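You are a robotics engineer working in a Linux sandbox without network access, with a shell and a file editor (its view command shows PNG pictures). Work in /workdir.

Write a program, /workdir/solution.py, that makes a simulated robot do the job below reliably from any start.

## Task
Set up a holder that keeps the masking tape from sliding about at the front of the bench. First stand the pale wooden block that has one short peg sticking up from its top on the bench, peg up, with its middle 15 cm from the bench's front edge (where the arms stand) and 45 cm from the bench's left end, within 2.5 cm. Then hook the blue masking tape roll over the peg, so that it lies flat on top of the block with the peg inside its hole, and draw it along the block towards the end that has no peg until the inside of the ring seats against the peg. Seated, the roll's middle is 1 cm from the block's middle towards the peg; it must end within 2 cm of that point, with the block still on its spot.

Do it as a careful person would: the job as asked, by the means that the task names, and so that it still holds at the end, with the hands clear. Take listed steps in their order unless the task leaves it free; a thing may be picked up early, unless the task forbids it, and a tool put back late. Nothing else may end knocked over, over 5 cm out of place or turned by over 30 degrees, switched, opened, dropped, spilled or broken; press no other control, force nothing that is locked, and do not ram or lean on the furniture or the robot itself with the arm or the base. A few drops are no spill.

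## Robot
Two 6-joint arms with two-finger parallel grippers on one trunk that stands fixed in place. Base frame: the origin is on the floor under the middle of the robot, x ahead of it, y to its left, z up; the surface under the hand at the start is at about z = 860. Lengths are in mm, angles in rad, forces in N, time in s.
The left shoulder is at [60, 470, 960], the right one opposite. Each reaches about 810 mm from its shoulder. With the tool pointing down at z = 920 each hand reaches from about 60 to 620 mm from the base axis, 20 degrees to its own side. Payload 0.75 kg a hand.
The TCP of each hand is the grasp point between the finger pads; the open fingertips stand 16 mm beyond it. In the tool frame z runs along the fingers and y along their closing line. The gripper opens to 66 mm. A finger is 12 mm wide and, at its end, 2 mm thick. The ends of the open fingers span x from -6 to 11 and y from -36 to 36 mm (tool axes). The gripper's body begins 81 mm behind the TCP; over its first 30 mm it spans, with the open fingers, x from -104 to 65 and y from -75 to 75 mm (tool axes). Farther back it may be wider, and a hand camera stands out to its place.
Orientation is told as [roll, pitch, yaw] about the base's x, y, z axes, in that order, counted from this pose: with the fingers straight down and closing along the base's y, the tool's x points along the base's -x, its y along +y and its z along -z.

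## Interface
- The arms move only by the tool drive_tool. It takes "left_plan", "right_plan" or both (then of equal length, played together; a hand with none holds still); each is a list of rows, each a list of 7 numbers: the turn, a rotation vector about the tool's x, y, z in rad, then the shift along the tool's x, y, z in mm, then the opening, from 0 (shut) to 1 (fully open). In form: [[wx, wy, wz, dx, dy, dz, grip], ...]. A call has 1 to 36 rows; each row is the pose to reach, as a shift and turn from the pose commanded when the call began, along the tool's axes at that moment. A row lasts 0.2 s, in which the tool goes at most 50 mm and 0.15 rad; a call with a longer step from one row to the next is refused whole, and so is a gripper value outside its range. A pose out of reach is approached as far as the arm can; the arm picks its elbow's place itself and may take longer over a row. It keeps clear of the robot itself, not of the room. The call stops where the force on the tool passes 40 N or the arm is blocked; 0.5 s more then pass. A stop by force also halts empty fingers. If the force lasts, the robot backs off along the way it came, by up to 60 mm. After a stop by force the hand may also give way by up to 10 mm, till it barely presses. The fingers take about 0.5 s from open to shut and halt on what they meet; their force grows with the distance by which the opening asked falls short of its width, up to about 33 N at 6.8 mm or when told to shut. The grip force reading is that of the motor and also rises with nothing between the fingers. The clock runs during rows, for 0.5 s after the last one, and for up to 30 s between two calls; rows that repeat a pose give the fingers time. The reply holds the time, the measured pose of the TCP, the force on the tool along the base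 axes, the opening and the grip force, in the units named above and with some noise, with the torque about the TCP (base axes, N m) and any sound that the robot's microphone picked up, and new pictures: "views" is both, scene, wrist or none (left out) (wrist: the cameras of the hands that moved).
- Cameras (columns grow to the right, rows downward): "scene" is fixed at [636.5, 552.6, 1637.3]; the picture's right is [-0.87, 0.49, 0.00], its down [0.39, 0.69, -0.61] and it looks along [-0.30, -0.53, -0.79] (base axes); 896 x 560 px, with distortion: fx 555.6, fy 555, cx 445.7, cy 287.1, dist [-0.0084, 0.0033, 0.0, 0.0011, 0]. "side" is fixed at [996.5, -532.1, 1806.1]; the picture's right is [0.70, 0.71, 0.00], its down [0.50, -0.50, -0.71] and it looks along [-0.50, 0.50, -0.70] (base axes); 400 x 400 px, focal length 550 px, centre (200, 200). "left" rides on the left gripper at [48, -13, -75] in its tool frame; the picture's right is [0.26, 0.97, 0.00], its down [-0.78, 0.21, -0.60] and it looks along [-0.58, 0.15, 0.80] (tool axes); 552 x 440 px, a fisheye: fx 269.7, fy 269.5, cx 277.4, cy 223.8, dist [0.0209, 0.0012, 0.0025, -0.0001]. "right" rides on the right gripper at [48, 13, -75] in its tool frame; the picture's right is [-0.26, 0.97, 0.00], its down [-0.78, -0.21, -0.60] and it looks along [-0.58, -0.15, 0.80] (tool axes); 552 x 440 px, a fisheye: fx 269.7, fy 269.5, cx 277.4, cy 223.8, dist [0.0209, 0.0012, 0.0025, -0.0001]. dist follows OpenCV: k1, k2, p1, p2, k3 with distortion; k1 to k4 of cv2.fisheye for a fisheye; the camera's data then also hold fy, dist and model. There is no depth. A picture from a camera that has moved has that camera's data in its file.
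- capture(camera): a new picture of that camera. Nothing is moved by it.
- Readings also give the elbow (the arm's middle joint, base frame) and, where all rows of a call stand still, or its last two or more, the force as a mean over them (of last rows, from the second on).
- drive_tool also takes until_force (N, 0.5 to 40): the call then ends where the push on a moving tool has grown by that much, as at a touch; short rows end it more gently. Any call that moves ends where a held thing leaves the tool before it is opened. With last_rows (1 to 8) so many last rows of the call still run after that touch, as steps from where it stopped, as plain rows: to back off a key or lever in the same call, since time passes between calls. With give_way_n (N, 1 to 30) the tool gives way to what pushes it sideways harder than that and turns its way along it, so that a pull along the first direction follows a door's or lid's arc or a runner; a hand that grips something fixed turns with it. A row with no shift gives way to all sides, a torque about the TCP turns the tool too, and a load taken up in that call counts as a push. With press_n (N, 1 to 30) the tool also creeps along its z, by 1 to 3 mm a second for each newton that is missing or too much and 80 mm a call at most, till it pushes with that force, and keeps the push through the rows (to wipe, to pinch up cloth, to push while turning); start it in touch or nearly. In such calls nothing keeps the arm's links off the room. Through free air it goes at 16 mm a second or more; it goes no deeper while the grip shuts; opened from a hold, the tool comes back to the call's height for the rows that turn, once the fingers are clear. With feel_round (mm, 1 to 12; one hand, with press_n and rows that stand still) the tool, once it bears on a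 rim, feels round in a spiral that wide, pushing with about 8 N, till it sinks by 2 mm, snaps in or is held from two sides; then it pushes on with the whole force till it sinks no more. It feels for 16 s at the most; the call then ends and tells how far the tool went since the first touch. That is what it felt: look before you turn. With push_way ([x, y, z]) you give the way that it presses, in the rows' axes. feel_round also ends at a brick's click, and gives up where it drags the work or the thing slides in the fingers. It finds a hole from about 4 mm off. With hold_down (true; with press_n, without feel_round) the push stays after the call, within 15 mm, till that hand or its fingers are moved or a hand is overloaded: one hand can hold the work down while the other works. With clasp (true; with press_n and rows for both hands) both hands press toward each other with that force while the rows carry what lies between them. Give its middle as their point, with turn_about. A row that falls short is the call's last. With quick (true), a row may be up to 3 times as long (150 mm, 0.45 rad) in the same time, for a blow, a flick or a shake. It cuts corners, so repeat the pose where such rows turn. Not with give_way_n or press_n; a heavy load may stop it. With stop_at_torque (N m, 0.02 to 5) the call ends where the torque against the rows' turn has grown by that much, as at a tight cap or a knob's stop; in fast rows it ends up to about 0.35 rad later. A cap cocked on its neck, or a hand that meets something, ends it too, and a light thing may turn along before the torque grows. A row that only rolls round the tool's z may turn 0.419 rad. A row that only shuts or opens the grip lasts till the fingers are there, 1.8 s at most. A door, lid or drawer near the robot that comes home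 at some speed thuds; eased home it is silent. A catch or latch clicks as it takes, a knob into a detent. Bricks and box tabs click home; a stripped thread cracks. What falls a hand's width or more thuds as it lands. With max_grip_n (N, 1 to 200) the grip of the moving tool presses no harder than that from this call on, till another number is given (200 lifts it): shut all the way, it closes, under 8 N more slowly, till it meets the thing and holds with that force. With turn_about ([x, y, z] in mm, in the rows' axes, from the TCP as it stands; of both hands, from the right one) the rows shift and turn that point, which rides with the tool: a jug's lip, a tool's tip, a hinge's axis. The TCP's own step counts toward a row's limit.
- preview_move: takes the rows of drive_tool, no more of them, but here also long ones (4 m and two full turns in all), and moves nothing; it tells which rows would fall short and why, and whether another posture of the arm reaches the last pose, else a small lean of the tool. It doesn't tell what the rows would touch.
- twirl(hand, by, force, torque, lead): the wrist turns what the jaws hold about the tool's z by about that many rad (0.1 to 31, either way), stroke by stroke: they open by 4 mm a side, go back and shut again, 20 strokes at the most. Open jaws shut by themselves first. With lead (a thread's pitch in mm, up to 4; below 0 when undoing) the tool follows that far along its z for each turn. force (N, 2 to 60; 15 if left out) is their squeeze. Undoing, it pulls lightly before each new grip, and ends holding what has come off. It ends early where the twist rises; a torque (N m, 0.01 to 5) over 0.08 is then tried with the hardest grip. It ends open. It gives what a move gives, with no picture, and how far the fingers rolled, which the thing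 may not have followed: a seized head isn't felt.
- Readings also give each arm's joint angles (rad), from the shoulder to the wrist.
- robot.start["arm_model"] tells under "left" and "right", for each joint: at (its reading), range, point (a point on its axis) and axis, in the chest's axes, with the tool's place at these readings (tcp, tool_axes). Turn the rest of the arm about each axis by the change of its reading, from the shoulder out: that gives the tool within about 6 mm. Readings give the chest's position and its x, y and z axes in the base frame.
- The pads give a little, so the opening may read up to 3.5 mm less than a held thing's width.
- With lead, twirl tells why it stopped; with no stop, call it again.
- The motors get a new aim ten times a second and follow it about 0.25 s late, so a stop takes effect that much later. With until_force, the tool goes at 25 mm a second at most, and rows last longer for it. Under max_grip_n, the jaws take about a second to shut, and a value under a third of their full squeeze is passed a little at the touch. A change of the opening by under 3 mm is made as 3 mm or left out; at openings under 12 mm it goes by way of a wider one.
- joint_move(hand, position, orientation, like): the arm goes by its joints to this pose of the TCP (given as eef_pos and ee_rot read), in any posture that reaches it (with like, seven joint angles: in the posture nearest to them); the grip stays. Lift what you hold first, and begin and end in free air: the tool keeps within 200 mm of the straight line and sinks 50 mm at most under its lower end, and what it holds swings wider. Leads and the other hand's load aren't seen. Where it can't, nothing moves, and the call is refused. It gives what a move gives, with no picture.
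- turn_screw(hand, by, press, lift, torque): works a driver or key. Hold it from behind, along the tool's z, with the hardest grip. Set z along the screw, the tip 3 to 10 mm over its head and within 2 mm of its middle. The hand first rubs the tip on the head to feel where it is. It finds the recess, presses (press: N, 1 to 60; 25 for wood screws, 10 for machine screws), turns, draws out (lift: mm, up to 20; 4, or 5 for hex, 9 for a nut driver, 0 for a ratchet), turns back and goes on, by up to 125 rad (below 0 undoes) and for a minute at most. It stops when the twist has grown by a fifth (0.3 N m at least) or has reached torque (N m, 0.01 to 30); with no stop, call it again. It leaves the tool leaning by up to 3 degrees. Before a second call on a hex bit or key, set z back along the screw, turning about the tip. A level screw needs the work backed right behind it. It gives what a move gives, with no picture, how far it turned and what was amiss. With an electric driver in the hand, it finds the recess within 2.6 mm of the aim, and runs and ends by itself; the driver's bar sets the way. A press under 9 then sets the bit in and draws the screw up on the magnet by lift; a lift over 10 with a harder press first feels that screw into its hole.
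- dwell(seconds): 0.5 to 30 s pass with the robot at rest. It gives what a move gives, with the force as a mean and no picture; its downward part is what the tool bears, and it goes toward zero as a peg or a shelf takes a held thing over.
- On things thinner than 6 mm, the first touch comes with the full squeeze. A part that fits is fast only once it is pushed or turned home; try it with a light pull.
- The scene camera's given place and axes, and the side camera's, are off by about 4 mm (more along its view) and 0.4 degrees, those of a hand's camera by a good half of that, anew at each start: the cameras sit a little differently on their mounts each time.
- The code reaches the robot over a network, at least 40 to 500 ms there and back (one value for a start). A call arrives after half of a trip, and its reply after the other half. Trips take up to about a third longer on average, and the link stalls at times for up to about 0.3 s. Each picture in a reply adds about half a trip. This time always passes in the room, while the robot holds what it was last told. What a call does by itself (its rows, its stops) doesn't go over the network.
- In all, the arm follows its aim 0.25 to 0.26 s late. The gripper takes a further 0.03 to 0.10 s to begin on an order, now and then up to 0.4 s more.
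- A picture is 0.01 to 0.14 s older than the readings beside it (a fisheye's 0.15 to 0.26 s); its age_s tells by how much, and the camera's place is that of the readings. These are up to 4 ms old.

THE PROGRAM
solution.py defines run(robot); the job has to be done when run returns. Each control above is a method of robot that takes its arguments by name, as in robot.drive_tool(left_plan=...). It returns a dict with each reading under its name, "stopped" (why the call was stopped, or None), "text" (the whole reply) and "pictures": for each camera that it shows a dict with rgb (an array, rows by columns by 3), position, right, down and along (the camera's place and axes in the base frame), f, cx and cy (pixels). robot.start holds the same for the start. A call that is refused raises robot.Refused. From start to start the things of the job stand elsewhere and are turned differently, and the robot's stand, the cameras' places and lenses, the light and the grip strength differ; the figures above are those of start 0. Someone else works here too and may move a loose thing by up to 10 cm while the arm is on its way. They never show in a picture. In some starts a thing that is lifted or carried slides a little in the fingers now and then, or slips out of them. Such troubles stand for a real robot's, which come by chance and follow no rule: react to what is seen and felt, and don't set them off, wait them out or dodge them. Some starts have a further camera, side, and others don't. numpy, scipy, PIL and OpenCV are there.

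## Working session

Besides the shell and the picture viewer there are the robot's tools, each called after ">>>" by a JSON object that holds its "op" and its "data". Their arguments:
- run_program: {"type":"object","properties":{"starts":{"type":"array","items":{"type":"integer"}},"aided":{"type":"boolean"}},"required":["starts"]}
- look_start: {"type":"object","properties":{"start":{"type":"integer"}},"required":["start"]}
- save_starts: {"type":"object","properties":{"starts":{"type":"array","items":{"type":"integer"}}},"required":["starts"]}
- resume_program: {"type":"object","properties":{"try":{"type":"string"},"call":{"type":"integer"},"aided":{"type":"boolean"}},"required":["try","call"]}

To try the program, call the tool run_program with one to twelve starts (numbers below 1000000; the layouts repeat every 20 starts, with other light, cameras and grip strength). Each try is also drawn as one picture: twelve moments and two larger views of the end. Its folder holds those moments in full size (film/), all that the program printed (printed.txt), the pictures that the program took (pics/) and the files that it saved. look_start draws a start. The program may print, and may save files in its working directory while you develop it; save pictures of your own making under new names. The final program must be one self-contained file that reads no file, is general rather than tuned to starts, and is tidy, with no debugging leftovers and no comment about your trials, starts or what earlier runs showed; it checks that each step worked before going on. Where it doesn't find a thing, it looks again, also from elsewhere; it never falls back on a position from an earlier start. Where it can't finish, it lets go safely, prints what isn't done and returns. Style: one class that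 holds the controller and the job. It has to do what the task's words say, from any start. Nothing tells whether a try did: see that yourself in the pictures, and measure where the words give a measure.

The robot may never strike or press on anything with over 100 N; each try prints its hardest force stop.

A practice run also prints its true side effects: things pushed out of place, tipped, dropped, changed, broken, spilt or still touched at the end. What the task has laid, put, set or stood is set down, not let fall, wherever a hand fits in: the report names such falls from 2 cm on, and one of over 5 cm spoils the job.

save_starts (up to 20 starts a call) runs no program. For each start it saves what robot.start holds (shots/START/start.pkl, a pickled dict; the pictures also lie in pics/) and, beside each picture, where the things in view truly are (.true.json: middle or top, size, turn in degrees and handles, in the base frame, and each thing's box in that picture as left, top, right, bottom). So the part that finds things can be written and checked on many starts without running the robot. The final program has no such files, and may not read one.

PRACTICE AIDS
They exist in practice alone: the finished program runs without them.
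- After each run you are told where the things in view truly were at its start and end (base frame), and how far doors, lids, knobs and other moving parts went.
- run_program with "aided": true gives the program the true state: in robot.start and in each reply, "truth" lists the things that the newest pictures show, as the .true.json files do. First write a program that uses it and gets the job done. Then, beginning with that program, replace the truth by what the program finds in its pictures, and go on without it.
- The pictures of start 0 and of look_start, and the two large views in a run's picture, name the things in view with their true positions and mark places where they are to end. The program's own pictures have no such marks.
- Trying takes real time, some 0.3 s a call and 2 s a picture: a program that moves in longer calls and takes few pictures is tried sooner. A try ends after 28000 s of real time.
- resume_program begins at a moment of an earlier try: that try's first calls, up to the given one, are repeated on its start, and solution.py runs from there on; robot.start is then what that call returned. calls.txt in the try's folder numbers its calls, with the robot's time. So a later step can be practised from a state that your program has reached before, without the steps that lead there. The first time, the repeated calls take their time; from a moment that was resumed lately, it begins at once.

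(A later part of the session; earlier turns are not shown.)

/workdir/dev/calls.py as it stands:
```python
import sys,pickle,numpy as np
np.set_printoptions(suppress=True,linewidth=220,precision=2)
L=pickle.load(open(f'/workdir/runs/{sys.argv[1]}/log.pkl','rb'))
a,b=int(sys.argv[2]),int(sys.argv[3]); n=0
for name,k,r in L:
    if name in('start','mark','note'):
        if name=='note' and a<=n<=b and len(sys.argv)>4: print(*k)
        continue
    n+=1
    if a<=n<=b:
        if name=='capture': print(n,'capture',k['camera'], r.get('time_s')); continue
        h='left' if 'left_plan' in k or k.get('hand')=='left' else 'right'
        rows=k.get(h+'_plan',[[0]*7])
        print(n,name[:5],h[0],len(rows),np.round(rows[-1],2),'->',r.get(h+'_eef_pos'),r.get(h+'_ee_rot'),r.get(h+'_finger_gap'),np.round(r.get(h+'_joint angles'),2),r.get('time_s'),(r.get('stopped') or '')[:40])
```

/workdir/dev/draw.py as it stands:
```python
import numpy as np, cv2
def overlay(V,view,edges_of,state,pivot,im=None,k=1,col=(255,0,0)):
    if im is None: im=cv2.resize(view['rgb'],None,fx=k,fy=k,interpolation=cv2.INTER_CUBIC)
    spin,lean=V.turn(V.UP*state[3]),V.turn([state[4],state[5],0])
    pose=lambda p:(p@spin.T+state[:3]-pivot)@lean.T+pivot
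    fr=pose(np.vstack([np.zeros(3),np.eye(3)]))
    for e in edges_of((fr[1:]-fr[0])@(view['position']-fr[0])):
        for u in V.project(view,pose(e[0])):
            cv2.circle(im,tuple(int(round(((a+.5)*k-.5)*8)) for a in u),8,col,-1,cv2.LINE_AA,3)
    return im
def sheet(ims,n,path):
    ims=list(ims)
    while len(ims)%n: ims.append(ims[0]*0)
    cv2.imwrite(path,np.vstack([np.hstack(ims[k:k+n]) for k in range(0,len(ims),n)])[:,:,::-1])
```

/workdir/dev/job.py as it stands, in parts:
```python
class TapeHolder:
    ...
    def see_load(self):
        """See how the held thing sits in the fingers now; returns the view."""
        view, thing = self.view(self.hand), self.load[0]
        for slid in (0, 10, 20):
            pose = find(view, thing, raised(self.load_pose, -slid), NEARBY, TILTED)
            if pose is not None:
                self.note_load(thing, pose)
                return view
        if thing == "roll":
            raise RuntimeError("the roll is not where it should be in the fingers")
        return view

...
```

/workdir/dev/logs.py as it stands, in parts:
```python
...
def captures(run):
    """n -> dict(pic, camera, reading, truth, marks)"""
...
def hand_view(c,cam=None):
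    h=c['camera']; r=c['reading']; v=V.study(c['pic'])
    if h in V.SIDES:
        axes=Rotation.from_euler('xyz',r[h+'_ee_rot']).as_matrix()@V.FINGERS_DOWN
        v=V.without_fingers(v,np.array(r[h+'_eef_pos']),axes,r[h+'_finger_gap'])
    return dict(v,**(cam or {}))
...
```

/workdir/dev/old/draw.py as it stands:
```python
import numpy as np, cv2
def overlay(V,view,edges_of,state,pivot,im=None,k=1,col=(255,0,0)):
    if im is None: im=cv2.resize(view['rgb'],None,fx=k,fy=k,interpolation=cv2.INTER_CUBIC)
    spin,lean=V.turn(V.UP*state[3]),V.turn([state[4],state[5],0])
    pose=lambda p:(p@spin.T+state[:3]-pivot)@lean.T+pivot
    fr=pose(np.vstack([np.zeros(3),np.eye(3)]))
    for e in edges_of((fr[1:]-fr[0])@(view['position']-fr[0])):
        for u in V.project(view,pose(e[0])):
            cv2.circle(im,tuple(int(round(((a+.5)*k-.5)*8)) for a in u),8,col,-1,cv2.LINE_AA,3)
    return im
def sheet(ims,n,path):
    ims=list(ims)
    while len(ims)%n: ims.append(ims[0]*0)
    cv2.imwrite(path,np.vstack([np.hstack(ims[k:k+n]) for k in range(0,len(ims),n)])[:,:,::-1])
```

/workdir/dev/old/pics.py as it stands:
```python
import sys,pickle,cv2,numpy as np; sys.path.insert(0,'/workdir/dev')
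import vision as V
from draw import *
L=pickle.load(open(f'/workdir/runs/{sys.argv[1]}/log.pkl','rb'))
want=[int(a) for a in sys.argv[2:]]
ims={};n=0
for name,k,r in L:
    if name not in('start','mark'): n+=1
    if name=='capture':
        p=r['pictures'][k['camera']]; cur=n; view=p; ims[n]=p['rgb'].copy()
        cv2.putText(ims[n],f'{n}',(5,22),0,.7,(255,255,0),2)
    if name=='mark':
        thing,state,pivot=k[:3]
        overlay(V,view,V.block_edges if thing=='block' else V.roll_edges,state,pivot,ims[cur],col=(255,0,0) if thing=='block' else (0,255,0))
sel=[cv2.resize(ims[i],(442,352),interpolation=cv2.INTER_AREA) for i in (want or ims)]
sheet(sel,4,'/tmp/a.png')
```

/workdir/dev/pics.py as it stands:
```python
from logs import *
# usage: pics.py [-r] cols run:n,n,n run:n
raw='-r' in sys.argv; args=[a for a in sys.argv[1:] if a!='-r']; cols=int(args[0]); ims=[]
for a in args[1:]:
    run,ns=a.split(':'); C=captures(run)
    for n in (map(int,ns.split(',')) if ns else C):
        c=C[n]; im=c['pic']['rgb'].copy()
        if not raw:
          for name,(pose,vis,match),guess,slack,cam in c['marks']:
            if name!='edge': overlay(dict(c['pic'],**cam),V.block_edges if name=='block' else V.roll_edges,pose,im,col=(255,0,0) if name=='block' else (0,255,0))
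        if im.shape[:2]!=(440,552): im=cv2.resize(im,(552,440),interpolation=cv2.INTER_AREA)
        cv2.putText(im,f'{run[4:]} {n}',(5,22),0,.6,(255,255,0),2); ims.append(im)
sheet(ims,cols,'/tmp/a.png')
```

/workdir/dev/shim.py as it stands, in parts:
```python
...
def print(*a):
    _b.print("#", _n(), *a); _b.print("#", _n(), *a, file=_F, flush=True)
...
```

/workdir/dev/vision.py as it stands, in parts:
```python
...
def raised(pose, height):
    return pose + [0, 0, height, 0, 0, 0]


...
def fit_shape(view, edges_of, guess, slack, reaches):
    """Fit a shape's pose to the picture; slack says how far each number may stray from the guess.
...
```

```bash
cd /workdir/dev; cat > t13.py <<'E'
from logs import *
import time
for run,ns in (('008_start39',(34,38,61,65,69,80)),('008_start8',(22,26,30,44)),('008_start47',None),('008_start25',None)):
    C=captures(run)
    for n,c in C.items():
        if ns and n not in ns: continue
        if c['camera']!='right' or c['reading']['right_finger_gap']>55: continue
        name,out,guess,slack,cam=c['marks'][-1]
        v=hand_view(c,cam); t=time.time()
        res=[]
        for slid in (0,10,20):
            g=V.raised(guess,-slid)
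            p,vis,m=V.fit_shape(v,V.block_edges,g,[25,25,15,.2,.25,.25],(4,3,2,2))
            res.append(f'{m:.2f} {np.round(p[:3]-guess[:3],1)} {np.round(np.degrees(p[3:]-guess[3:]),1)}')
        print(run,n,'truez',c['truth']['dowelled rail']['centre'][2]-20,'guess',round(guess[2]),' | '.join(res),round(time.time()-t,2))
E
OMP_NUM_THREADS=1 python3 t13.py
```

```text
008_start39 34 truez 860.0 guess 863 0.58 [-0.  -3.5 -0. ] [-0.2 -0.1 -0.1] | 0.37 [ 3.3  1.4 -8.2] [ 0.1  1.6 -3. ] | 0.37 [ 3.7  6.6 -9.7] [ 0.4  4.2 -3.4] 0.21
008_start39 38 truez 895.0 guess 899 0.55 [ 1.9 -3.3  0.5] [-0.3  1.  -3.7] | 0.38 [ 2.8  1.8 -8.7] [-0.   2.4 -2.6] | 0.30 [  4.1  -1.2 -12.1] [-0.9  8.3 -5.4] 0.24
008_start39 61 truez 860.0 guess 864 0.78 [-0.3  0.4 -0.5] [-0.2 -0.3  0.5] | 0.40 [ 1.2  2.7 -8.8] [-0.4 -0.8  0.4] | 0.44 [  3.9   4.8 -10.9] [ 0.1  3.2 -3.4] 0.17
008_start39 65 truez 878.0 guess 898 0.28 [-1.6 -1.1 -2.9] [ 0.  -0.3  0.7] | 0.58 [ -0.5  -4.8 -16.5] [-0.9  1.3  0.3] | 0.71 [  0.8   0.3 -16.1] [-0.9  1.1 -1.4] 0.26
008_start39 69 truez 873.0 guess 898 0.48 [-3.7 -5.9 -5.4] [-0.7 -1.3  3.2] | 0.66 [  8.2  -3.1 -14.7] [ -0.4   3.3 -12.5] | 0.94 [  0.3   1.1 -20.4] [-0.   2.8  0. ] 0.31
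008_start39 80 truez 860.0 guess 882 0.42 [-3.2 -5.1 -6.8] [1.  2.7 2.9] | 0.81 [ -1.   -1.6 -17.5] [ 0.4 -1.4  2. ] | 0.80 [ -0.8  -1.3 -17.4] [ 0.4 -1.5  1.6] 0.31
008_start8 22 truez 860.0 guess 855 0.90 [-1.9  1.3  0.2] [0.5 0.4 0.3] | 0.37 [ 1.2  0.7 -7.5] [ 0.5  1.4 -2.6] | 0.37 [ 12.1  -0.9 -18.4] [  0.4   3.6 -15.4] 0.28
008_start8 26 truez 897.0 guess 891 0.85 [0.4 0.4 0.1] [-0.1  0.6 -0. ] | 0.42 [ 1.9  2.3 -6.8] [-0.2  1.2 -1.3] | 0.40 [  1.8   2.8 -10.3] [-0.6 -2.1 -0.9] 0.29
008_start8 30 truez 897.0 guess 890 0.84 [-0.4 -0.5 -0.3] [-0.  -0.3  0.3] | 0.43 [ 0.8  4.3 -7.9] [ 0.   0.3 -0.8] | 0.40 [ 1.1  2.4 -9.6] [-0.1 -0.4 -0.7] 0.28
008_start8 44 truez 860.0 guess 853 0.90 [ 0.4 -0.3  0. ] [ 0.  -0.8 -0.5] | 0.40 [ 1.4  5.5 -7.1] [ 0.2  0.5 -1.2] | 0.38 [ 2.8  3.2 -9.7] [ 0.2  0.5 -2.5] 0.28
008_start25 25 truez 860.0 guess 869 0.85 [-2.7 -1.8 -0.6] [ 0.1 -0.2  0.4] | 0.45 [-1.6  4.8 -8.1] [0.1 0.  1.4] | 0.40 [ 12.1  -3.8 -18.9] [  0.   -0.1 -17.3] 0.14
008_start25 29 truez 895.0 guess 905 0.73 [ 0.2  0.2 -0.1] [-0.1  0.6 -0.4] | 0.38 [ 2.8  0.4 -7.3] [-0.   0.8 -2.9] | 0.40 [  1.3   2.4 -11.7] [-0.5 -2.4  0.7] 0.29
008_start25 33 truez 897.0 guess 904 0.82 [ 0.2  0.5 -0.1] [ 0.   0.3 -0.3] | 0.34 [ 7.1 -2.3 -5.7] [ 0.1  2.3 -9.9] | 0.34 [  0.8   3.6 -11.4] [-0.4 -1.6  1.8] 0.31
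008_start25 44 truez 860.0 guess 867 0.81 [-0.2 -0.5  0.2] [-0.  -0.9  0.6] | 0.39 [ 4.9 -0.4 -1.6] [ 0.4  3.6 -7.1] | 0.38 [  0.4   2.9 -10.6] [-0.2 -2.2  2.6] 0.31
```

```bash
cd /workdir/dev; sed -i 's/for slid in (0, 10, 20):/for slid in (0, 8, 16, 24):/' job.py; cat vision.py job.py shim.py > ../solution.py; python3 -c "import ast;ast.parse(open('/workdir/solution.py').read())"
```

```text
(no output)
```

>>> {"op": "run_program", "data": {"starts": [8,6,26,46,15,19], "aided": true}}

```text
start 8: the program crashed; ended at 4 s after 3 calls; force stops 0; side effects: none; picture: runs/009_start8/film.png
truly, at the start (base frame, mm): dowelled rail middle [401.0, -224.0, 880.0], turned -90.0 degrees; front of the bench top [450.0, -550.0, 860.0], turned -90.0 degrees; masking tape middle [473.0, 152.0, 872.0], turned 85.0 degrees; dowel peg middle [401.0, -264.0, 900.0], slid to 0.0 (shut 0.0, open 18.0); bench dog middle [650.0, -25.0, 886.0], turned -90.0 degrees; pine lid panel middle [705.0, -253.0, 868.0], turned -90.0 degrees
truly, at the end (base frame, mm): dowelled rail middle [401.0, -224.0, 880.0], turned -90.0 degrees; front of the bench top [450.0, -550.0, 860.0], turned -90.0 degrees; masking tape middle [473.0, 152.0, 872.0], turned 85.0 degrees; dowel peg middle [401.0, -264.0, 900.0], slid to 0.0 (shut 0.0, open 18.0)
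truly, parts that move: dowel peg slides from 0 (shut) to 18 (open) mm: 0 at the start, 0 to 0 on the way, 0 at the end
calls 3 time 4.2
Traceback (most recent call last):
  File "solution.py", line 944, in run
    _run(_Log(robot))
    ~~~~^^^^^^^^^^^^^
  File "solution.py", line 896, in run
    TapeHolder(robot).run()
    ~~~~~~~~~~~~~~~~~~~~~^^
  File "solution.py", line 886, in run
    if self.advance(tolerance=min(10 + attempt, 14)):
       ~~~~~~~~~~~~^^^^^^^^^^^^^^^^^^^^^^^^^^^^^^^^^
  File "solution.py", line 857, in advance
    roll = self.locate("roll")
  File "solution.py", line 609, in locate
    view, pose = seen_by(camera, (420, 50), 450, ANYHOW if thing == "roll" else LEVEL)
                 ~~~~~~~^^^^^^^^^^^^^^^^^^^^^^^^^^^^^^^^^^^^^^^^^^^^^^^^^^^^^^^^^^^^^^
  File "solution.py", line 606, in seen_by
    return view, find(view, thing, level_pose([*near, BENCH_Z]), radius, freedom)
                 ~~~~^^^^^^^^^^^^^^^^^^^^^^^^^^^^^^^^^^^^^^^^^^^^^^^^^^^^^^^^^^^^
  File "solution.py", line 398, in find
    fits = [fit_shape(view, edges_of, start, slack, narrow if freedom is LEVEL else wide)]
            ~~~~~~~~~^^^^^^^^^^^^^^^^^^^^^^^^^^^^^^^^^^^^^^^^^^^^^^^^^^^^^^^^^^^^^^^^^^^^
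  File "solution.py", line 928, in fit_shape
    _say(f"      {name} vis {out[1]:.2f} match {out[2]:.2f}", np.round(out[0][:3], 1), np.round(np.degrees(out[0][3:]), 1))
    ~~~~^^^^^^^^^^^^^^^^^^^^^^^^^^^^^^^^^^^^^^^^^^^^^^^^^^^^^^^^^^^^^^^^^^^^^^^^^^^^^^^^^^^^^^^^^^^^^^^^^^^^^^^^^^^^^^^^^^^
  File "solution.py", line 906, in _say
    if "SHORT" in a or "STOPPED" in a or str(a[0]).startswith(("> slide", "> move_roll", "< holder")): _b.print(*a)
       ^^^^^^^^^^^^
ValueError: The truth value of an array with more than one element is ambiguous. Use a.any() or a.all()

start 6: the program crashed; ended at 4 s after 3 calls; force stops 0; side effects: none; picture: runs/009_start6/film.png
truly, at the start (base frame, mm): dowelled rail middle [516.0, -23.0, 880.0], turned -90.0 degrees; front of the bench top [450.0, -450.0, 860.0], turned -90.0 degrees; masking tape middle [560.0, 279.0, 872.0], turned 95.0 degrees; oil dish middle [660.0, -603.0, 875.0], turned -82.0 degrees; dowel peg middle [516.0, -63.0, 900.0], slid to 0.0 (shut 0.0, open 18.0); sanding block middle [675.0, -498.0, 875.0], turned -19.0 degrees; pegged walnut rail middle [702.0, -828.0, 871.0], turned 7.0 degrees; pegged pine rail middle [742.0, -733.0, 871.0], turned -6.0 degrees; bench dog middle [650.0, 75.0, 886.0], turned -90.0 degrees; wax tin lid middle [670.0, -940.0, 883.0], turned -80.0 degrees
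truly, at the end (base frame, mm): dowelled rail middle [516.0, -23.0, 880.0], turned -90.0 degrees; front of the bench top [450.0, -450.0, 860.0], turned -90.0 degrees; masking tape middle [560.0, 279.0, 872.0], turned 95.0 degrees
truly, parts that move: dowel peg slides from 0 (shut) to 18 (open) mm: 0 at the start, 0 to 0 on the way, 0 at the end
calls 3 time 4.0
Traceback (most recent call last):
  File "solution.py", line 944, in run
    _run(_Log(robot))
    ~~~~^^^^^^^^^^^^^
  File "solution.py", line 896, in run
    TapeHolder(robot).run()
    ~~~~~~~~~~~~~~~~~~~~~^^
  File "solution.py", line 886, in run
    if self.advance(tolerance=min(10 + attempt, 14)):
       ~~~~~~~~~~~~^^^^^^^^^^^^^^^^^^^^^^^^^^^^^^^^^
  File "solution.py", line 857, in advance
    roll = self.locate("roll")
  File "solution.py", line 609, in locate
    view, pose = seen_by(camera, (420, 50), 450, ANYHOW if thing == "roll" else LEVEL)
                 ~~~~~~~^^^^^^^^^^^^^^^^^^^^^^^^^^^^^^^^^^^^^^^^^^^^^^^^^^^^^^^^^^^^^^
  File "solution.py", line 606, in seen_by
    return view, find(view, thing, level_pose([*near, BENCH_Z]), radius, freedom)
                 ~~~~^^^^^^^^^^^^^^^^^^^^^^^^^^^^^^^^^^^^^^^^^^^^^^^^^^^^^^^^^^^^
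  File "solution.py", line 398, in find
    fits = [fit_shape(view, edges_of, start, slack, narrow if freedom is LEVEL else wide)]
            ~~~~~~~~~^^^^^^^^^^^^^^^^^^^^^^^^^^^^^^^^^^^^^^^^^^^^^^^^^^^^^^^^^^^^^^^^^^^^
  File "solution.py", line 928, in fit_shape
    _say(f"      {name} vis {out[1]:.2f} match {out[2]:.2f}", np.round(out[0][:3], 1), np.round(np.degrees(out[0][3:]), 1))
    ~~~~^^^^^^^^^^^^^^^^^^^^^^^^^^^^^^^^^^^^^^^^^^^^^^^^^^^^^^^^^^^^^^^^^^^^^^^^^^^^^^^^^^^^^^^^^^^^^^^^^^^^^^^^^^^^^^^^^^^
  File "solution.py", line 906, in _say
    if "SHORT" in a or "STOPPED" in a or str(a[0]).startswith(("> slide", "> move_roll", "< holder")): _b.print(*a)
       ^^^^^^^^^^^^
ValueError: The truth value of an array with more than one element is ambiguous. Use a.any() or a.all()

start 26: the program crashed; ended at 5 s after 3 calls; force stops 0; side effects: none; picture: runs/009_start26/film.png
truly, at the start (base frame, mm): dowelled rail middle [516.0, -23.0, 880.0], turned -90.0 degrees; front of the bench top [450.0, -450.0, 860.0], turned -90.0 degrees; masking tape middle [560.0, 279.0, 872.0], turned 95.0 degrees; oil dish middle [660.0, -603.0, 875.0], turned -82.0 degrees; dowel peg middle [516.0, -63.0, 900.0], slid to 0.0 (shut 0.0, open 18.0); sanding block middle [675.0, -498.0, 875.0], turned -19.0 degrees; pegged walnut rail middle [702.0, -828.0, 871.0], turned 7.0 degrees; pegged pine rail middle [742.0, -733.0, 871.0], turned -6.0 degrees; wax tin lid middle [670.0, -940.0, 883.0], turned -80.0 degrees; bench dog middle [650.0, 75.0, 886.0], turned -90.0 degrees; wax tin middle [670.0, -940.0, 872.0], turned -80.0 degrees
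truly, at the end (base frame, mm): dowelled rail middle [516.0, -23.0, 880.0], turned -90.0 degrees; front of the bench top [450.0, -450.0, 860.0], turned -90.0 degrees; masking tape middle [560.0, 279.0, 872.0], turned 95.0 degrees
truly, parts that move: dowel peg slides from 0 (shut) to 18 (open) mm: 0 at the start, 0 to 0 on the way, 0 at the end
calls 3 time 4.2
Traceback (most recent call last):
  File "solution.py", line 944, in run
    _run(_Log(robot))
    ~~~~^^^^^^^^^^^^^
  File "solution.py", line 896, in run
    TapeHolder(robot).run()
    ~~~~~~~~~~~~~~~~~~~~~^^
  File "solution.py", line 886, in run
    if self.advance(tolerance=min(10 + attempt, 14)):
       ~~~~~~~~~~~~^^^^^^^^^^^^^^^^^^^^^^^^^^^^^^^^^
  File "solution.py", line 857, in advance
    roll = self.locate("roll")
  File "solution.py", line 609, in locate
    view, pose = seen_by(camera, (420, 50), 450, ANYHOW if thing == "roll" else LEVEL)
                 ~~~~~~~^^^^^^^^^^^^^^^^^^^^^^^^^^^^^^^^^^^^^^^^^^^^^^^^^^^^^^^^^^^^^^
  File "solution.py", line 606, in seen_by
    return view, find(view, thing, level_pose([*near, BENCH_Z]), radius, freedom)
                 ~~~~^^^^^^^^^^^^^^^^^^^^^^^^^^^^^^^^^^^^^^^^^^^^^^^^^^^^^^^^^^^^
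  File "solution.py", line 398, in find
    fits = [fit_shape(view, edges_of, start, slack, narrow if freedom is LEVEL else wide)]
            ~~~~~~~~~^^^^^^^^^^^^^^^^^^^^^^^^^^^^^^^^^^^^^^^^^^^^^^^^^^^^^^^^^^^^^^^^^^^^
  File "solution.py", line 928, in fit_shape
    _say(f"      {name} vis {out[1]:.2f} match {out[2]:.2f}", np.round(out[0][:3], 1), np.round(np.degrees(out[0][3:]), 1))
    ~~~~^^^^^^^^^^^^^^^^^^^^^^^^^^^^^^^^^^^^^^^^^^^^^^^^^^^^^^^^^^^^^^^^^^^^^^^^^^^^^^^^^^^^^^^^^^^^^^^^^^^^^^^^^^^^^^^^^^^
  File "solution.py", line 906, in _say
    if "SHORT" in a or "STOPPED" in a or str(a[0]).startswith(("> slide", "> move_roll", "< holder")): _b.print(*a)
       ^^^^^^^^^^^^
ValueError: The truth value of an array with more than one element is ambiguous. Use a.any() or a.all()

start 46: the program crashed; ended at 5 s after 3 calls; force stops 0; side effects: none; picture: runs/009_start46/film.png
truly, at the start (base frame, mm): dowelled rail middle [516.0, -23.0, 880.0], turned -90.0 degrees; front of the bench top [450.0, -450.0, 860.0], turned -90.0 degrees; masking tape middle [560.0, 279.0, 872.0], turned 95.0 degrees; oil dish middle [660.0, -603.0, 875.0], turned -82.0 degrees; dowel peg middle [516.0, -63.0, 900.0], slid to 0.0 (shut 0.0, open 18.0); sanding block middle [675.0, -498.0, 875.0], turned -19.0 degrees; pegged walnut rail middle [702.0, -828.0, 871.0], turned 7.0 degrees; pegged pine rail middle [742.0, -733.0, 871.0], turned -6.0 degrees; wax tin lid middle [670.0, -940.0, 883.0], turned -80.0 degrees; bench dog middle [650.0, 75.0, 886.0], turned -90.0 degrees; wax tin middle [670.0, -940.0, 872.0], turned -80.0 degrees
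truly, at the end (base frame, mm): dowelled rail middle [516.0, -23.0, 880.0], turned -90.0 degrees; front of the bench top [450.0, -450.0, 860.0], turned -90.0 degrees; masking tape middle [560.0, 279.0, 872.0], turned 95.0 degrees
truly, parts that move: dowel peg slides from 0 (shut) to 18 (open) mm: 0 at the start, 0 to 0 on the way, 0 at the end
calls 3 time 4.4
Traceback (most recent call last):
  File "solution.py", line 944, in run
    _run(_Log(robot))
    ~~~~^^^^^^^^^^^^^
  File "solution.py", line 896, in run
    TapeHolder(robot).run()
    ~~~~~~~~~~~~~~~~~~~~~^^
  File "solution.py", line 886, in run
    if self.advance(tolerance=min(10 + attempt, 14)):
       ~~~~~~~~~~~~^^^^^^^^^^^^^^^^^^^^^^^^^^^^^^^^^
  File "solution.py", line 857, in advance
    roll = self.locate("roll")
  File "solution.py", line 609, in locate
    view, pose = seen_by(camera, (420, 50), 450, ANYHOW if thing == "roll" else LEVEL)
                 ~~~~~~~^^^^^^^^^^^^^^^^^^^^^^^^^^^^^^^^^^^^^^^^^^^^^^^^^^^^^^^^^^^^^^
  File "solution.py", line 606, in seen_by
    return view, find(view, thing, level_pose([*near, BENCH_Z]), radius, freedom)
                 ~~~~^^^^^^^^^^^^^^^^^^^^^^^^^^^^^^^^^^^^^^^^^^^^^^^^^^^^^^^^^^^^
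  File "solution.py", line 398, in find
    fits = [fit_shape(view, edges_of, start, slack, narrow if freedom is LEVEL else wide)]
            ~~~~~~~~~^^^^^^^^^^^^^^^^^^^^^^^^^^^^^^^^^^^^^^^^^^^^^^^^^^^^^^^^^^^^^^^^^^^^
  File "solution.py", line 928, in fit_shape
    _say(f"      {name} vis {out[1]:.2f} match {out[2]:.2f}", np.round(out[0][:3], 1), np.round(np.degrees(out[0][3:]), 1))
    ~~~~^^^^^^^^^^^^^^^^^^^^^^^^^^^^^^^^^^^^^^^^^^^^^^^^^^^^^^^^^^^^^^^^^^^^^^^^^^^^^^^^^^^^^^^^^^^^^^^^^^^^^^^^^^^^^^^^^^^
  File "solution.py", line 906, in _say
    if "SHORT" in a or "STOPPED" in a or str(a[0]).startswith(("> slide", "> move_roll", "< holder")): _b.print(*a)
       ^^^^^^^^^^^^
ValueError: The truth value of an array with more than one element is ambiguous. Use a.any() or a.all()

start 15: the program crashed; ended at 4 s after 3 calls; force stops 0; side effects: none; picture: runs/009_start15/film.png
truly, at the start (base frame, mm): dowelled rail middle [305.0, -252.0, 880.0], turned -90.0 degrees; front of the bench top [400.0, -500.0, 860.0], turned -90.0 degrees; masking tape middle [432.0, 208.0, 872.0], turned -98.0 degrees; dowel peg middle [305.0, -292.0, 900.0], slid to 0.0 (shut 0.0, open 18.0); pine lid panel middle [552.0, -175.0, 868.0], turned -90.0 degrees; walnut panel middle [547.0, -365.0, 868.0], turned -90.0 degrees; bench dog middle [600.0, 25.0, 886.0], turned -90.0 degrees; sanding block middle [522.0, -515.0, 875.0], turned -19.0 degrees
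truly, at the end (base frame, mm): dowelled rail middle [305.0, -252.0, 880.0], turned -90.0 degrees; front of the bench top [400.0, -500.0, 860.0], turned -90.0 degrees; masking tape middle [432.0, 208.0, 872.0], turned -98.0 degrees; dowel peg middle [305.0, -292.0, 900.0], slid to 0.0 (shut 0.0, open 18.0); sanding block middle [522.0, -515.0, 875.0], turned -19.0 degrees; walnut panel middle [547.0, -365.0, 868.0], turned -90.0 degrees; oil dish middle [507.0, -620.0, 875.0], turned -82.0 degrees; pine lid panel middle [552.0, -175.0, 868.0], turned -90.0 degrees; oil brush middle [625.0, -560.0, 868.0], turned 85.0 degrees
truly, parts that move: dowel peg slides from 0 (shut) to 18 (open) mm: 0 at the start, 0 to 0 on the way, 0 at the end
calls 3 time 4.0
Traceback (most recent call last):
  File "solution.py", line 944, in run
    _run(_Log(robot))
    ~~~~^^^^^^^^^^^^^
  File "solution.py", line 896, in run
    TapeHolder(robot).run()
    ~~~~~~~~~~~~~~~~~~~~~^^
  File "solution.py", line 886, in run
    if self.advance(tolerance=min(10 + attempt, 14)):
       ~~~~~~~~~~~~^^^^^^^^^^^^^^^^^^^^^^^^^^^^^^^^^
  File "solution.py", line 857, in advance
    roll = self.locate("roll")
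  File "solution.py", line 609, in locate
    view, pose = seen_by(camera, (420, 50), 450, ANYHOW if thing == "roll" else LEVEL)
                 ~~~~~~~^^^^^^^^^^^^^^^^^^^^^^^^^^^^^^^^^^^^^^^^^^^^^^^^^^^^^^^^^^^^^^
  File "solution.py", line 606, in seen_by
    return view, find(view, thing, level_pose([*near, BENCH_Z]), radius, freedom)
                 ~~~~^^^^^^^^^^^^^^^^^^^^^^^^^^^^^^^^^^^^^^^^^^^^^^^^^^^^^^^^^^^^
  File "solution.py", line 398, in find
    fits = [fit_shape(view, edges_of, start, slack, narrow if freedom is LEVEL else wide)]
            ~~~~~~~~~^^^^^^^^^^^^^^^^^^^^^^^^^^^^^^^^^^^^^^^^^^^^^^^^^^^^^^^^^^^^^^^^^^^^
  File "solution.py", line 928, in fit_shape
    _say(f"      {name} vis {out[1]:.2f} match {out[2]:.2f}", np.round(out[0][:3], 1), np.round(np.degrees(out[0][3:]), 1))
    ~~~~^^^^^^^^^^^^^^^^^^^^^^^^^^^^^^^^^^^^^^^^^^^^^^^^^^^^^^^^^^^^^^^^^^^^^^^^^^^^^^^^^^^^^^^^^^^^^^^^^^^^^^^^^^^^^^^^^^^
  File "solution.py", line 906, in _say
    if "SHORT" in a or "STOPPED" in a or str(a[0]).startswith(("> slide", "> move_roll", "< holder")): _b.print(*a)
       ^^^^^^^^^^^^
ValueError: The truth value of an array with more than one element is ambiguous. Use a.any() or a.all()

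start 19: the program crashed; ended at 5 s after 3 calls; force stops 0; side effects: none; picture: runs/009_start19/film.png
truly, at the start (base frame, mm): dowelled rail middle [414.0, -151.0, 880.0], turned -90.0 degrees; front of the bench top [400.0, -550.0, 860.0], turned -90.0 degrees; masking tape middle [479.0, 165.0, 872.0], turned 5.0 degrees; dowel peg middle [414.0, -191.0, 900.0], slid to 0.0 (shut 0.0, open 18.0); bench dog middle [600.0, -25.0, 886.0], turned -90.0 degrees; pine lid panel middle [655.0, -157.0, 868.0], turned -90.0 degrees; walnut panel middle [650.0, -357.0, 868.0], turned -90.0 degrees
truly, at the end (base frame, mm): dowelled rail middle [414.0, -151.0, 880.0], turned -90.0 degrees; front of the bench top [400.0, -550.0, 860.0], turned -90.0 degrees; masking tape middle [479.0, 165.0, 872.0], turned 5.0 degrees; dowel peg middle [414.0, -191.0, 900.0], slid to 0.0 (shut 0.0, open 18.0); sanding block middle [625.0, -497.0, 875.0], turned -19.0 degrees; walnut panel middle [650.0, -357.0, 868.0], turned -90.0 degrees; oil dish middle [610.0, -612.0, 875.0], turned -82.0 degrees
truly, parts that move: dowel peg slides from 0 (shut) to 18 (open) mm: 0 at the start, 0 to 0 on the way, 0 at the end
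calls 3 time 4.3
Traceback (most recent call last):
  File "solution.py", line 944, in run
    _run(_Log(robot))
    ~~~~^^^^^^^^^^^^^
  File "solution.py", line 896, in run
    TapeHolder(robot).run()
    ~~~~~~~~~~~~~~~~~~~~~^^
  File "solution.py", line 886, in run
    if self.advance(tolerance=min(10 + attempt, 14)):
       ~~~~~~~~~~~~^^^^^^^^^^^^^^^^^^^^^^^^^^^^^^^^^
  File "solution.py", line 857, in advance
    roll = self.locate("roll")
  File "solution.py", line 609, in locate
    view, pose = seen_by(camera, (420, 50), 450, ANYHOW if thing == "roll" else LEVEL)
                 ~~~~~~~^^^^^^^^^^^^^^^^^^^^^^^^^^^^^^^^^^^^^^^^^^^^^^^^^^^^^^^^^^^^^^
  File "solution.py", line 606, in seen_by
    return view, find(view, thing, level_pose([*near, BENCH_Z]), radius, freedom)
                 ~~~~^^^^^^^^^^^^^^^^^^^^^^^^^^^^^^^^^^^^^^^^^^^^^^^^^^^^^^^^^^^^
  File "solution.py", line 398, in find
    fits = [fit_shape(view, edges_of, start, slack, narrow if freedom is LEVEL else wide)]
            ~~~~~~~~~^^^^^^^^^^^^^^^^^^^^^^^^^^^^^^^^^^^^^^^^^^^^^^^^^^^^^^^^^^^^^^^^^^^^
  File "solution.py", line 928, in fit_shape
    _say(f"      {name} vis {out[1]:.2f} match {out[2]:.2f}", np.round(out[0][:3], 1), np.round(np.degrees(out[0][3:]), 1))
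    ~~~~^^^^^^^^^^^^^^^^^^^^^^^^^^^^^^^^^^^^^^^^^^^^^^^^^^^^^^^^^^^^^^^^^^^^^^^^^^^^^^^^^^^^^^^^^^^^^^^^^^^^^^^^^^^^^^^^^^^
  File "solution.py", line 906, in _say
    if "SHORT" in a or "STOPPED" in a or str(a[0]).startswith(("> slide", "> move_roll", "< holder")): _b.print(*a)
       ^^^^^^^^^^^^
ValueError: The truth value of an array with more than one element is ambiguous. Use a.any() or a.all()
```

```bash
cd /workdir/dev; python3 - <<'E'
s=open('shim.py').read()
s=s.replace('''    if "SHORT" in a or "STOPPED" in a or str(a[0]).startswith(("> slide", "> move_roll", "< holder")): _b.print(*a)''','''    line = " ".join(map(str, a))
    if any(w in line for w in ("SHORT", "STOPPED", "> slide", "> move_roll", "< holder")): _b.print(line[:130])''')
open('shim.py','w').write(s)
E
cat vision.py job.py shim.py > ../solution.py; rm -rf ../runs/009_*
```

```text
(no output)
```

>>> {"op": "run_program", "data": {"starts": [6], "aided": true}}

```text
start 6: the program ran to its end; ended at 213 s after 194 calls; force stops 0; side effects: none; picture: runs/010_start6/film.png
truly, at the start (base frame, mm): dowelled rail middle [516.0, -23.0, 880.0], turned -90.0 degrees; front of the bench top [450.0, -450.0, 860.0], turned -90.0 degrees; masking tape middle [560.0, 279.0, 872.0], turned 95.0 degrees; oil dish middle [660.0, -603.0, 875.0], turned -82.0 degrees; dowel peg middle [516.0, -63.0, 900.0], slid to 0.0 (shut 0.0, open 18.0); sanding block middle [675.0, -498.0, 875.0], turned -19.0 degrees; pegged walnut rail middle [702.0, -828.0, 871.0], turned 7.0 degrees; pegged pine rail middle [742.0, -733.0, 871.0], turned -6.0 degrees; bench dog middle [650.0, 75.0, 886.0], turned -90.0 degrees; wax tin lid middle [670.0, -940.0, 883.0], turned -80.0 degrees
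truly, at the end (base frame, mm): dowelled rail middle [469.0, 109.0, 880.0], turned -90.0 degrees; front of the bench top [450.0, -450.0, 860.0], turned -90.0 degrees; masking tape middle [471.0, 102.0, 912.0], turned 56.0 degrees; dowel peg middle [469.0, 69.0, 900.0], slid to 0.0 (shut 0.0, open 18.0)
truly, parts that move: dowel peg slides from 0 (shut) to 18 (open) mm: 0 at the start, 0 to 0 on the way, 0 at the end; top drawer unit drawer slides from 0 (shut) to 445 (open) mm: 0 at the start, 0 to 0 on the way, 0 at the end; second drawer unit drawer slides from 0 (shut) to 445 (open) mm: 0 at the start, 0 to 0 on the way, 0 at the end
# 54 Looking again, as the left hand does not see the block.
  # 56 SHORT ed as far as the arm can: row 3 (row 3: the arm is stretched; short by 8.0 mm and 0.0 rad)
  # 57 SHORT ed as far as the arm can: row 1 (row 1: the arm is stretched; short by 6.0 mm and 0.0 rad)
  # 58 SHORT ed as far as the arm can: row 1 (row 1: the arm is stretched; short by 9.0 mm and 0.0 rad)
  # 59 SHORT ed as far as the arm can: row 1 (row 1: the arm is stretched; short by 7.0 mm and 0.0 rad)
< holder play 12.2 way 12.4
< holder play -0.9 way -0.9
# 194 Done: the block is on its spot and the roll is seated against the peg.
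calls 194 time 212.6
```

```bash
cd /workdir/dev; cut -c1-150 ../runs/010_start6/notes.txt | sed -n 11,62p; python3 calls.py 010_start6 50 62; python3 pics.py 3 010_start6:54
```

```text
< find_spot #5 [457.24 116.04 860.    -1.56   0.     0.  ] tcp [ 274.3 -399.7 1078. ] gap 66.1
  # 6 scene rail [516, -23, 880] y-90.0 t0 tape [560, 279, 872] y95.0 t0
      block vis 1.00 match 0.98 [506.6 -14.6 860. ] [-89.7   0.    0. ]
> move_block #6 right [549.44 293.57 860.    -0.     0.     0.  ]
> take #6 right block [506.62 -14.62 860.    -1.57   0.     0.  ]
  # 10 right rail [516, -23, 880] y-90.0 t0 tape [560, 279, 872] y95.0 t0
      block vis 1.00 match 0.97 [512.5 -20.6 870.5] [-94.3   3.4   3.6]
  # 14 right rail [516, -23, 880] y-90.0 t0 tape [560, 279, 872] y95.0 t0
      block vis 1.00 match 0.95 [519.2 -26.9 871. ] [-94.3   0.4   1. ]
  # 23 right rail [516, -23, 880] y-90.0 t0 tape [560, 279, 872] y95.0 t0
      block vis 0.76 match 0.76 [521.8 -27.6 870.6] [-95.    0.3   0.6]
      block vis 0.76 match 0.76 [521.7 -27.6 870.6] [-95.    0.3   0.6]
< take #23 [ 14.15 -12.91  11.03  -0.08   0.     0.  ] tcp [520.6 -28.1 897.9] gap 49.8
> carry #23 right [508.43   5.14 906.03  -1.65   0.     0.  ]
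  # 28 right rail [517, -21, 914] y-90.0 t0 tape [560, 279, 872] y95.0 t0
      block vis 0.87 match 0.35 [510.3 -26.  898.6] [-99.1  11.1  13.3]
      block vis 0.78 match 0.79 [522.6 -25.8 904.3] [-95.2   0.7   0.1]
  # 32 right rail [505, 12, 915] y-89.0 t1 tape [560, 279, 872] y95.0 t0
      block vis 0.79 match 0.73 [509.4   7.6 905.1] [-94.1  -0.1   0.9]
      block vis 0.78 match 0.79 [509.8   7.7 905.4] [-93.9  -0.2   0.4]
> set_down #32 right [508.43   5.14 871.03  -1.65   0.     0.  ]
< set_down #38 None tcp [505.5   1.8 898.4] gap 49.8
  # 40 right rail [502, 6, 881] y-89.0 t0 tape [560, 279, 872] y95.0 t0
      block vis 0.76 match 0.65 [506.8   1.6 872.4] [-94.   -0.7   1.3]
      block vis 0.76 match 0.65 [506.8   1.6 872.4] [-94.   -0.7   1.3]
      block vis 0.76 match 0.64 [506.8   1.6 872.4] [-94.   -0.7   1.2]
      block vis 0.87 match 0.35 [511.1  -0.9 865.7] [-95.5   2.1  -5.9]
      block vis 0.93 match 0.42 [496.4   0.1 864.8] [-97.7  10.3  11.6]
      block vis 0.98 match 0.30 [506.    2.6 857.2] [-96.3  -0.8   3.1]
      block vis 1.00 match 0.31 [500.5 -10.2 848.9] [-102.1    5.1    3.4]
      block vis 0.99 match 0.38 [504.3   1.4 852.9] [-98.1  -2.6   6.4]
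  # 46 scene rail [501, 6, 880] y-90.0 t0 tape [560, 279, 872] y95.0 t0
      roll vis 1.00 match 1.00 [549.5 293.1 860.5] [-0.   0.8  0.1]
  # 47 scene rail [501, 6, 880] y-90.0 t0 tape [560, 279, 872] y95.0 t0
      block vis 1.00 match 0.99 [490.8  15.  860. ] [-89.3   0.    0. ]
> move_block #47 right [549.43 293.59 860.    -0.     0.     0.  ]
> take #47 left block [490.81  15.02 860.    -1.56   0.     0.  ]
  # 50 left rail [501, 6, 880] y-90.0 t0 tape [560, 279, 872] y95.0 t0
      block vis 1.00 match 1.00 [496.9  12.7 859. ] [-87.9   0.3   3.6]
  # 54 left rail [408, 24, 880] y-87.0 t0 tape [560, 279, 872] y95.0 t0
      block vis 0.70 match 0.42 [418.6  27.7 864.1] [-92.   -0.5   1.8]
# 54 Looking again, as the left hand does not see the block.
> recover #54 left
  # 56 SHORT ed as far as the arm can: row 3 (row 3: the arm is stretched; short by 8.0 mm and 0.0 rad)
  # 57 SHORT ed as far as the arm can: row 1 (row 1: the arm is stretched; short by 6.0 mm and 0.0 rad)
  # 58 SHORT ed as far as the arm can: row 1 (row 1: the arm is stretched; short by 9.0 mm and 0.0 rad)
  # 59 SHORT ed as far as the arm can: row 1 (row 1: the arm is stretched; short by 7.0 mm and 0.0 rad)
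  # 61 scene rail [408, 24, 880] y-87.0 t0 tape [560, 279, 872] y95.0 t0
      roll vis 1.00 match 1.00 [549.7 292.3 861.2] [ 0.   0.7 -0. ]
  # 62 scene rail [408, 24, 880] y-87.0 t0 tape [560, 279, 872] y95.0 t0
      block vis 1.00 match 0.97 [396.6  33.  860. ] [-86.9   0.    0. ]
> move_block #62 right [549.47 293.58 860.     0.     0.     0.  ]
50 capture left None
51 drive l 2 [ -0.04   0.    -0.05   3.33 -13.49  44.65   1.  ] -> [506.7, 11.3, 952.9] [0.056, 0.52, 1.634] 66.1 [0.67 0.96 0.   0.47 0.43 1.4  2.28] 59.3 
52 drive l 1 [-0.01 -0.   -0.01 -3.28  1.57  4.15  1.  ] -> [503.3, 12.3, 946.5] [0.077, 0.513, 1.642] 66.1 [0.67 0.96 0.   0.5  0.43 1.4  2.28] 60.1 
53 dwell r 1 [0 0 0 0 0 0 0] -> [272.0, -396.4, 1093.9] [0.119, -0.007, 0.798] 65.7 [ 0.24 -0.4   0.    1.87  0.11  1.74 -0.54] 61.2 
54 capture left None
55 drive l 3 [0. 0. 0. 0. 0. 0. 1.] -> [503.2, 12.3, 944.8] [0.08, 0.511, 1.644] 66.1 [0.67 0.96 0.   0.5  0.43 1.4  2.28] 62.7 
56 drive l 3 [  0.     0.     0.    17.26   2.63 -30.56   1.  ] -> [502.9, 11.1, 973.5] [0.075, 0.521, 1.642] 66.1 [0.67 1.03 0.   0.25 0.43 1.54 2.35] 63.9 
57 drive l 1 [-0.   -0.01 -0.    2.22  0.08 -6.23  1.  ] -> [501.5, 12.4, 968.7] [0.091, 0.508, 1.651] 66.1 [0.67 1.04 0.   0.25 0.43 1.56 2.36] 64.6 
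58 drive l 1 [ 0.01  0.    0.01  5.7  -0.79 -9.87  1.  ] -> [501.3, 12.4, 970.5] [0.091, 0.51, 1.65] 66.1 [0.67 1.04 0.   0.24 0.43 1.56 2.36] 65.4 
59 drive l 1 [ 0.01  0.    0.01  4.86 -1.14 -8.31  1.  ] -> [501.4, 12.2, 979.7] [0.075, 0.522, 1.642] 66.1 [0.67 1.03 0.   0.23 0.43 1.56 2.36] 66.2 
60 drive l 21 [  -0.63   -0.25    2.34 -299.56  224.23 -271.99    1.  ] -> [271.1, 399.1, 1081.0] [-0.047, 0.049, -0.799] 66.1 [ 0.31 -0.4   0.    1.91  0.02  1.71 -0.49] 71.0 
61 capture scene None
62 capture scene None
```

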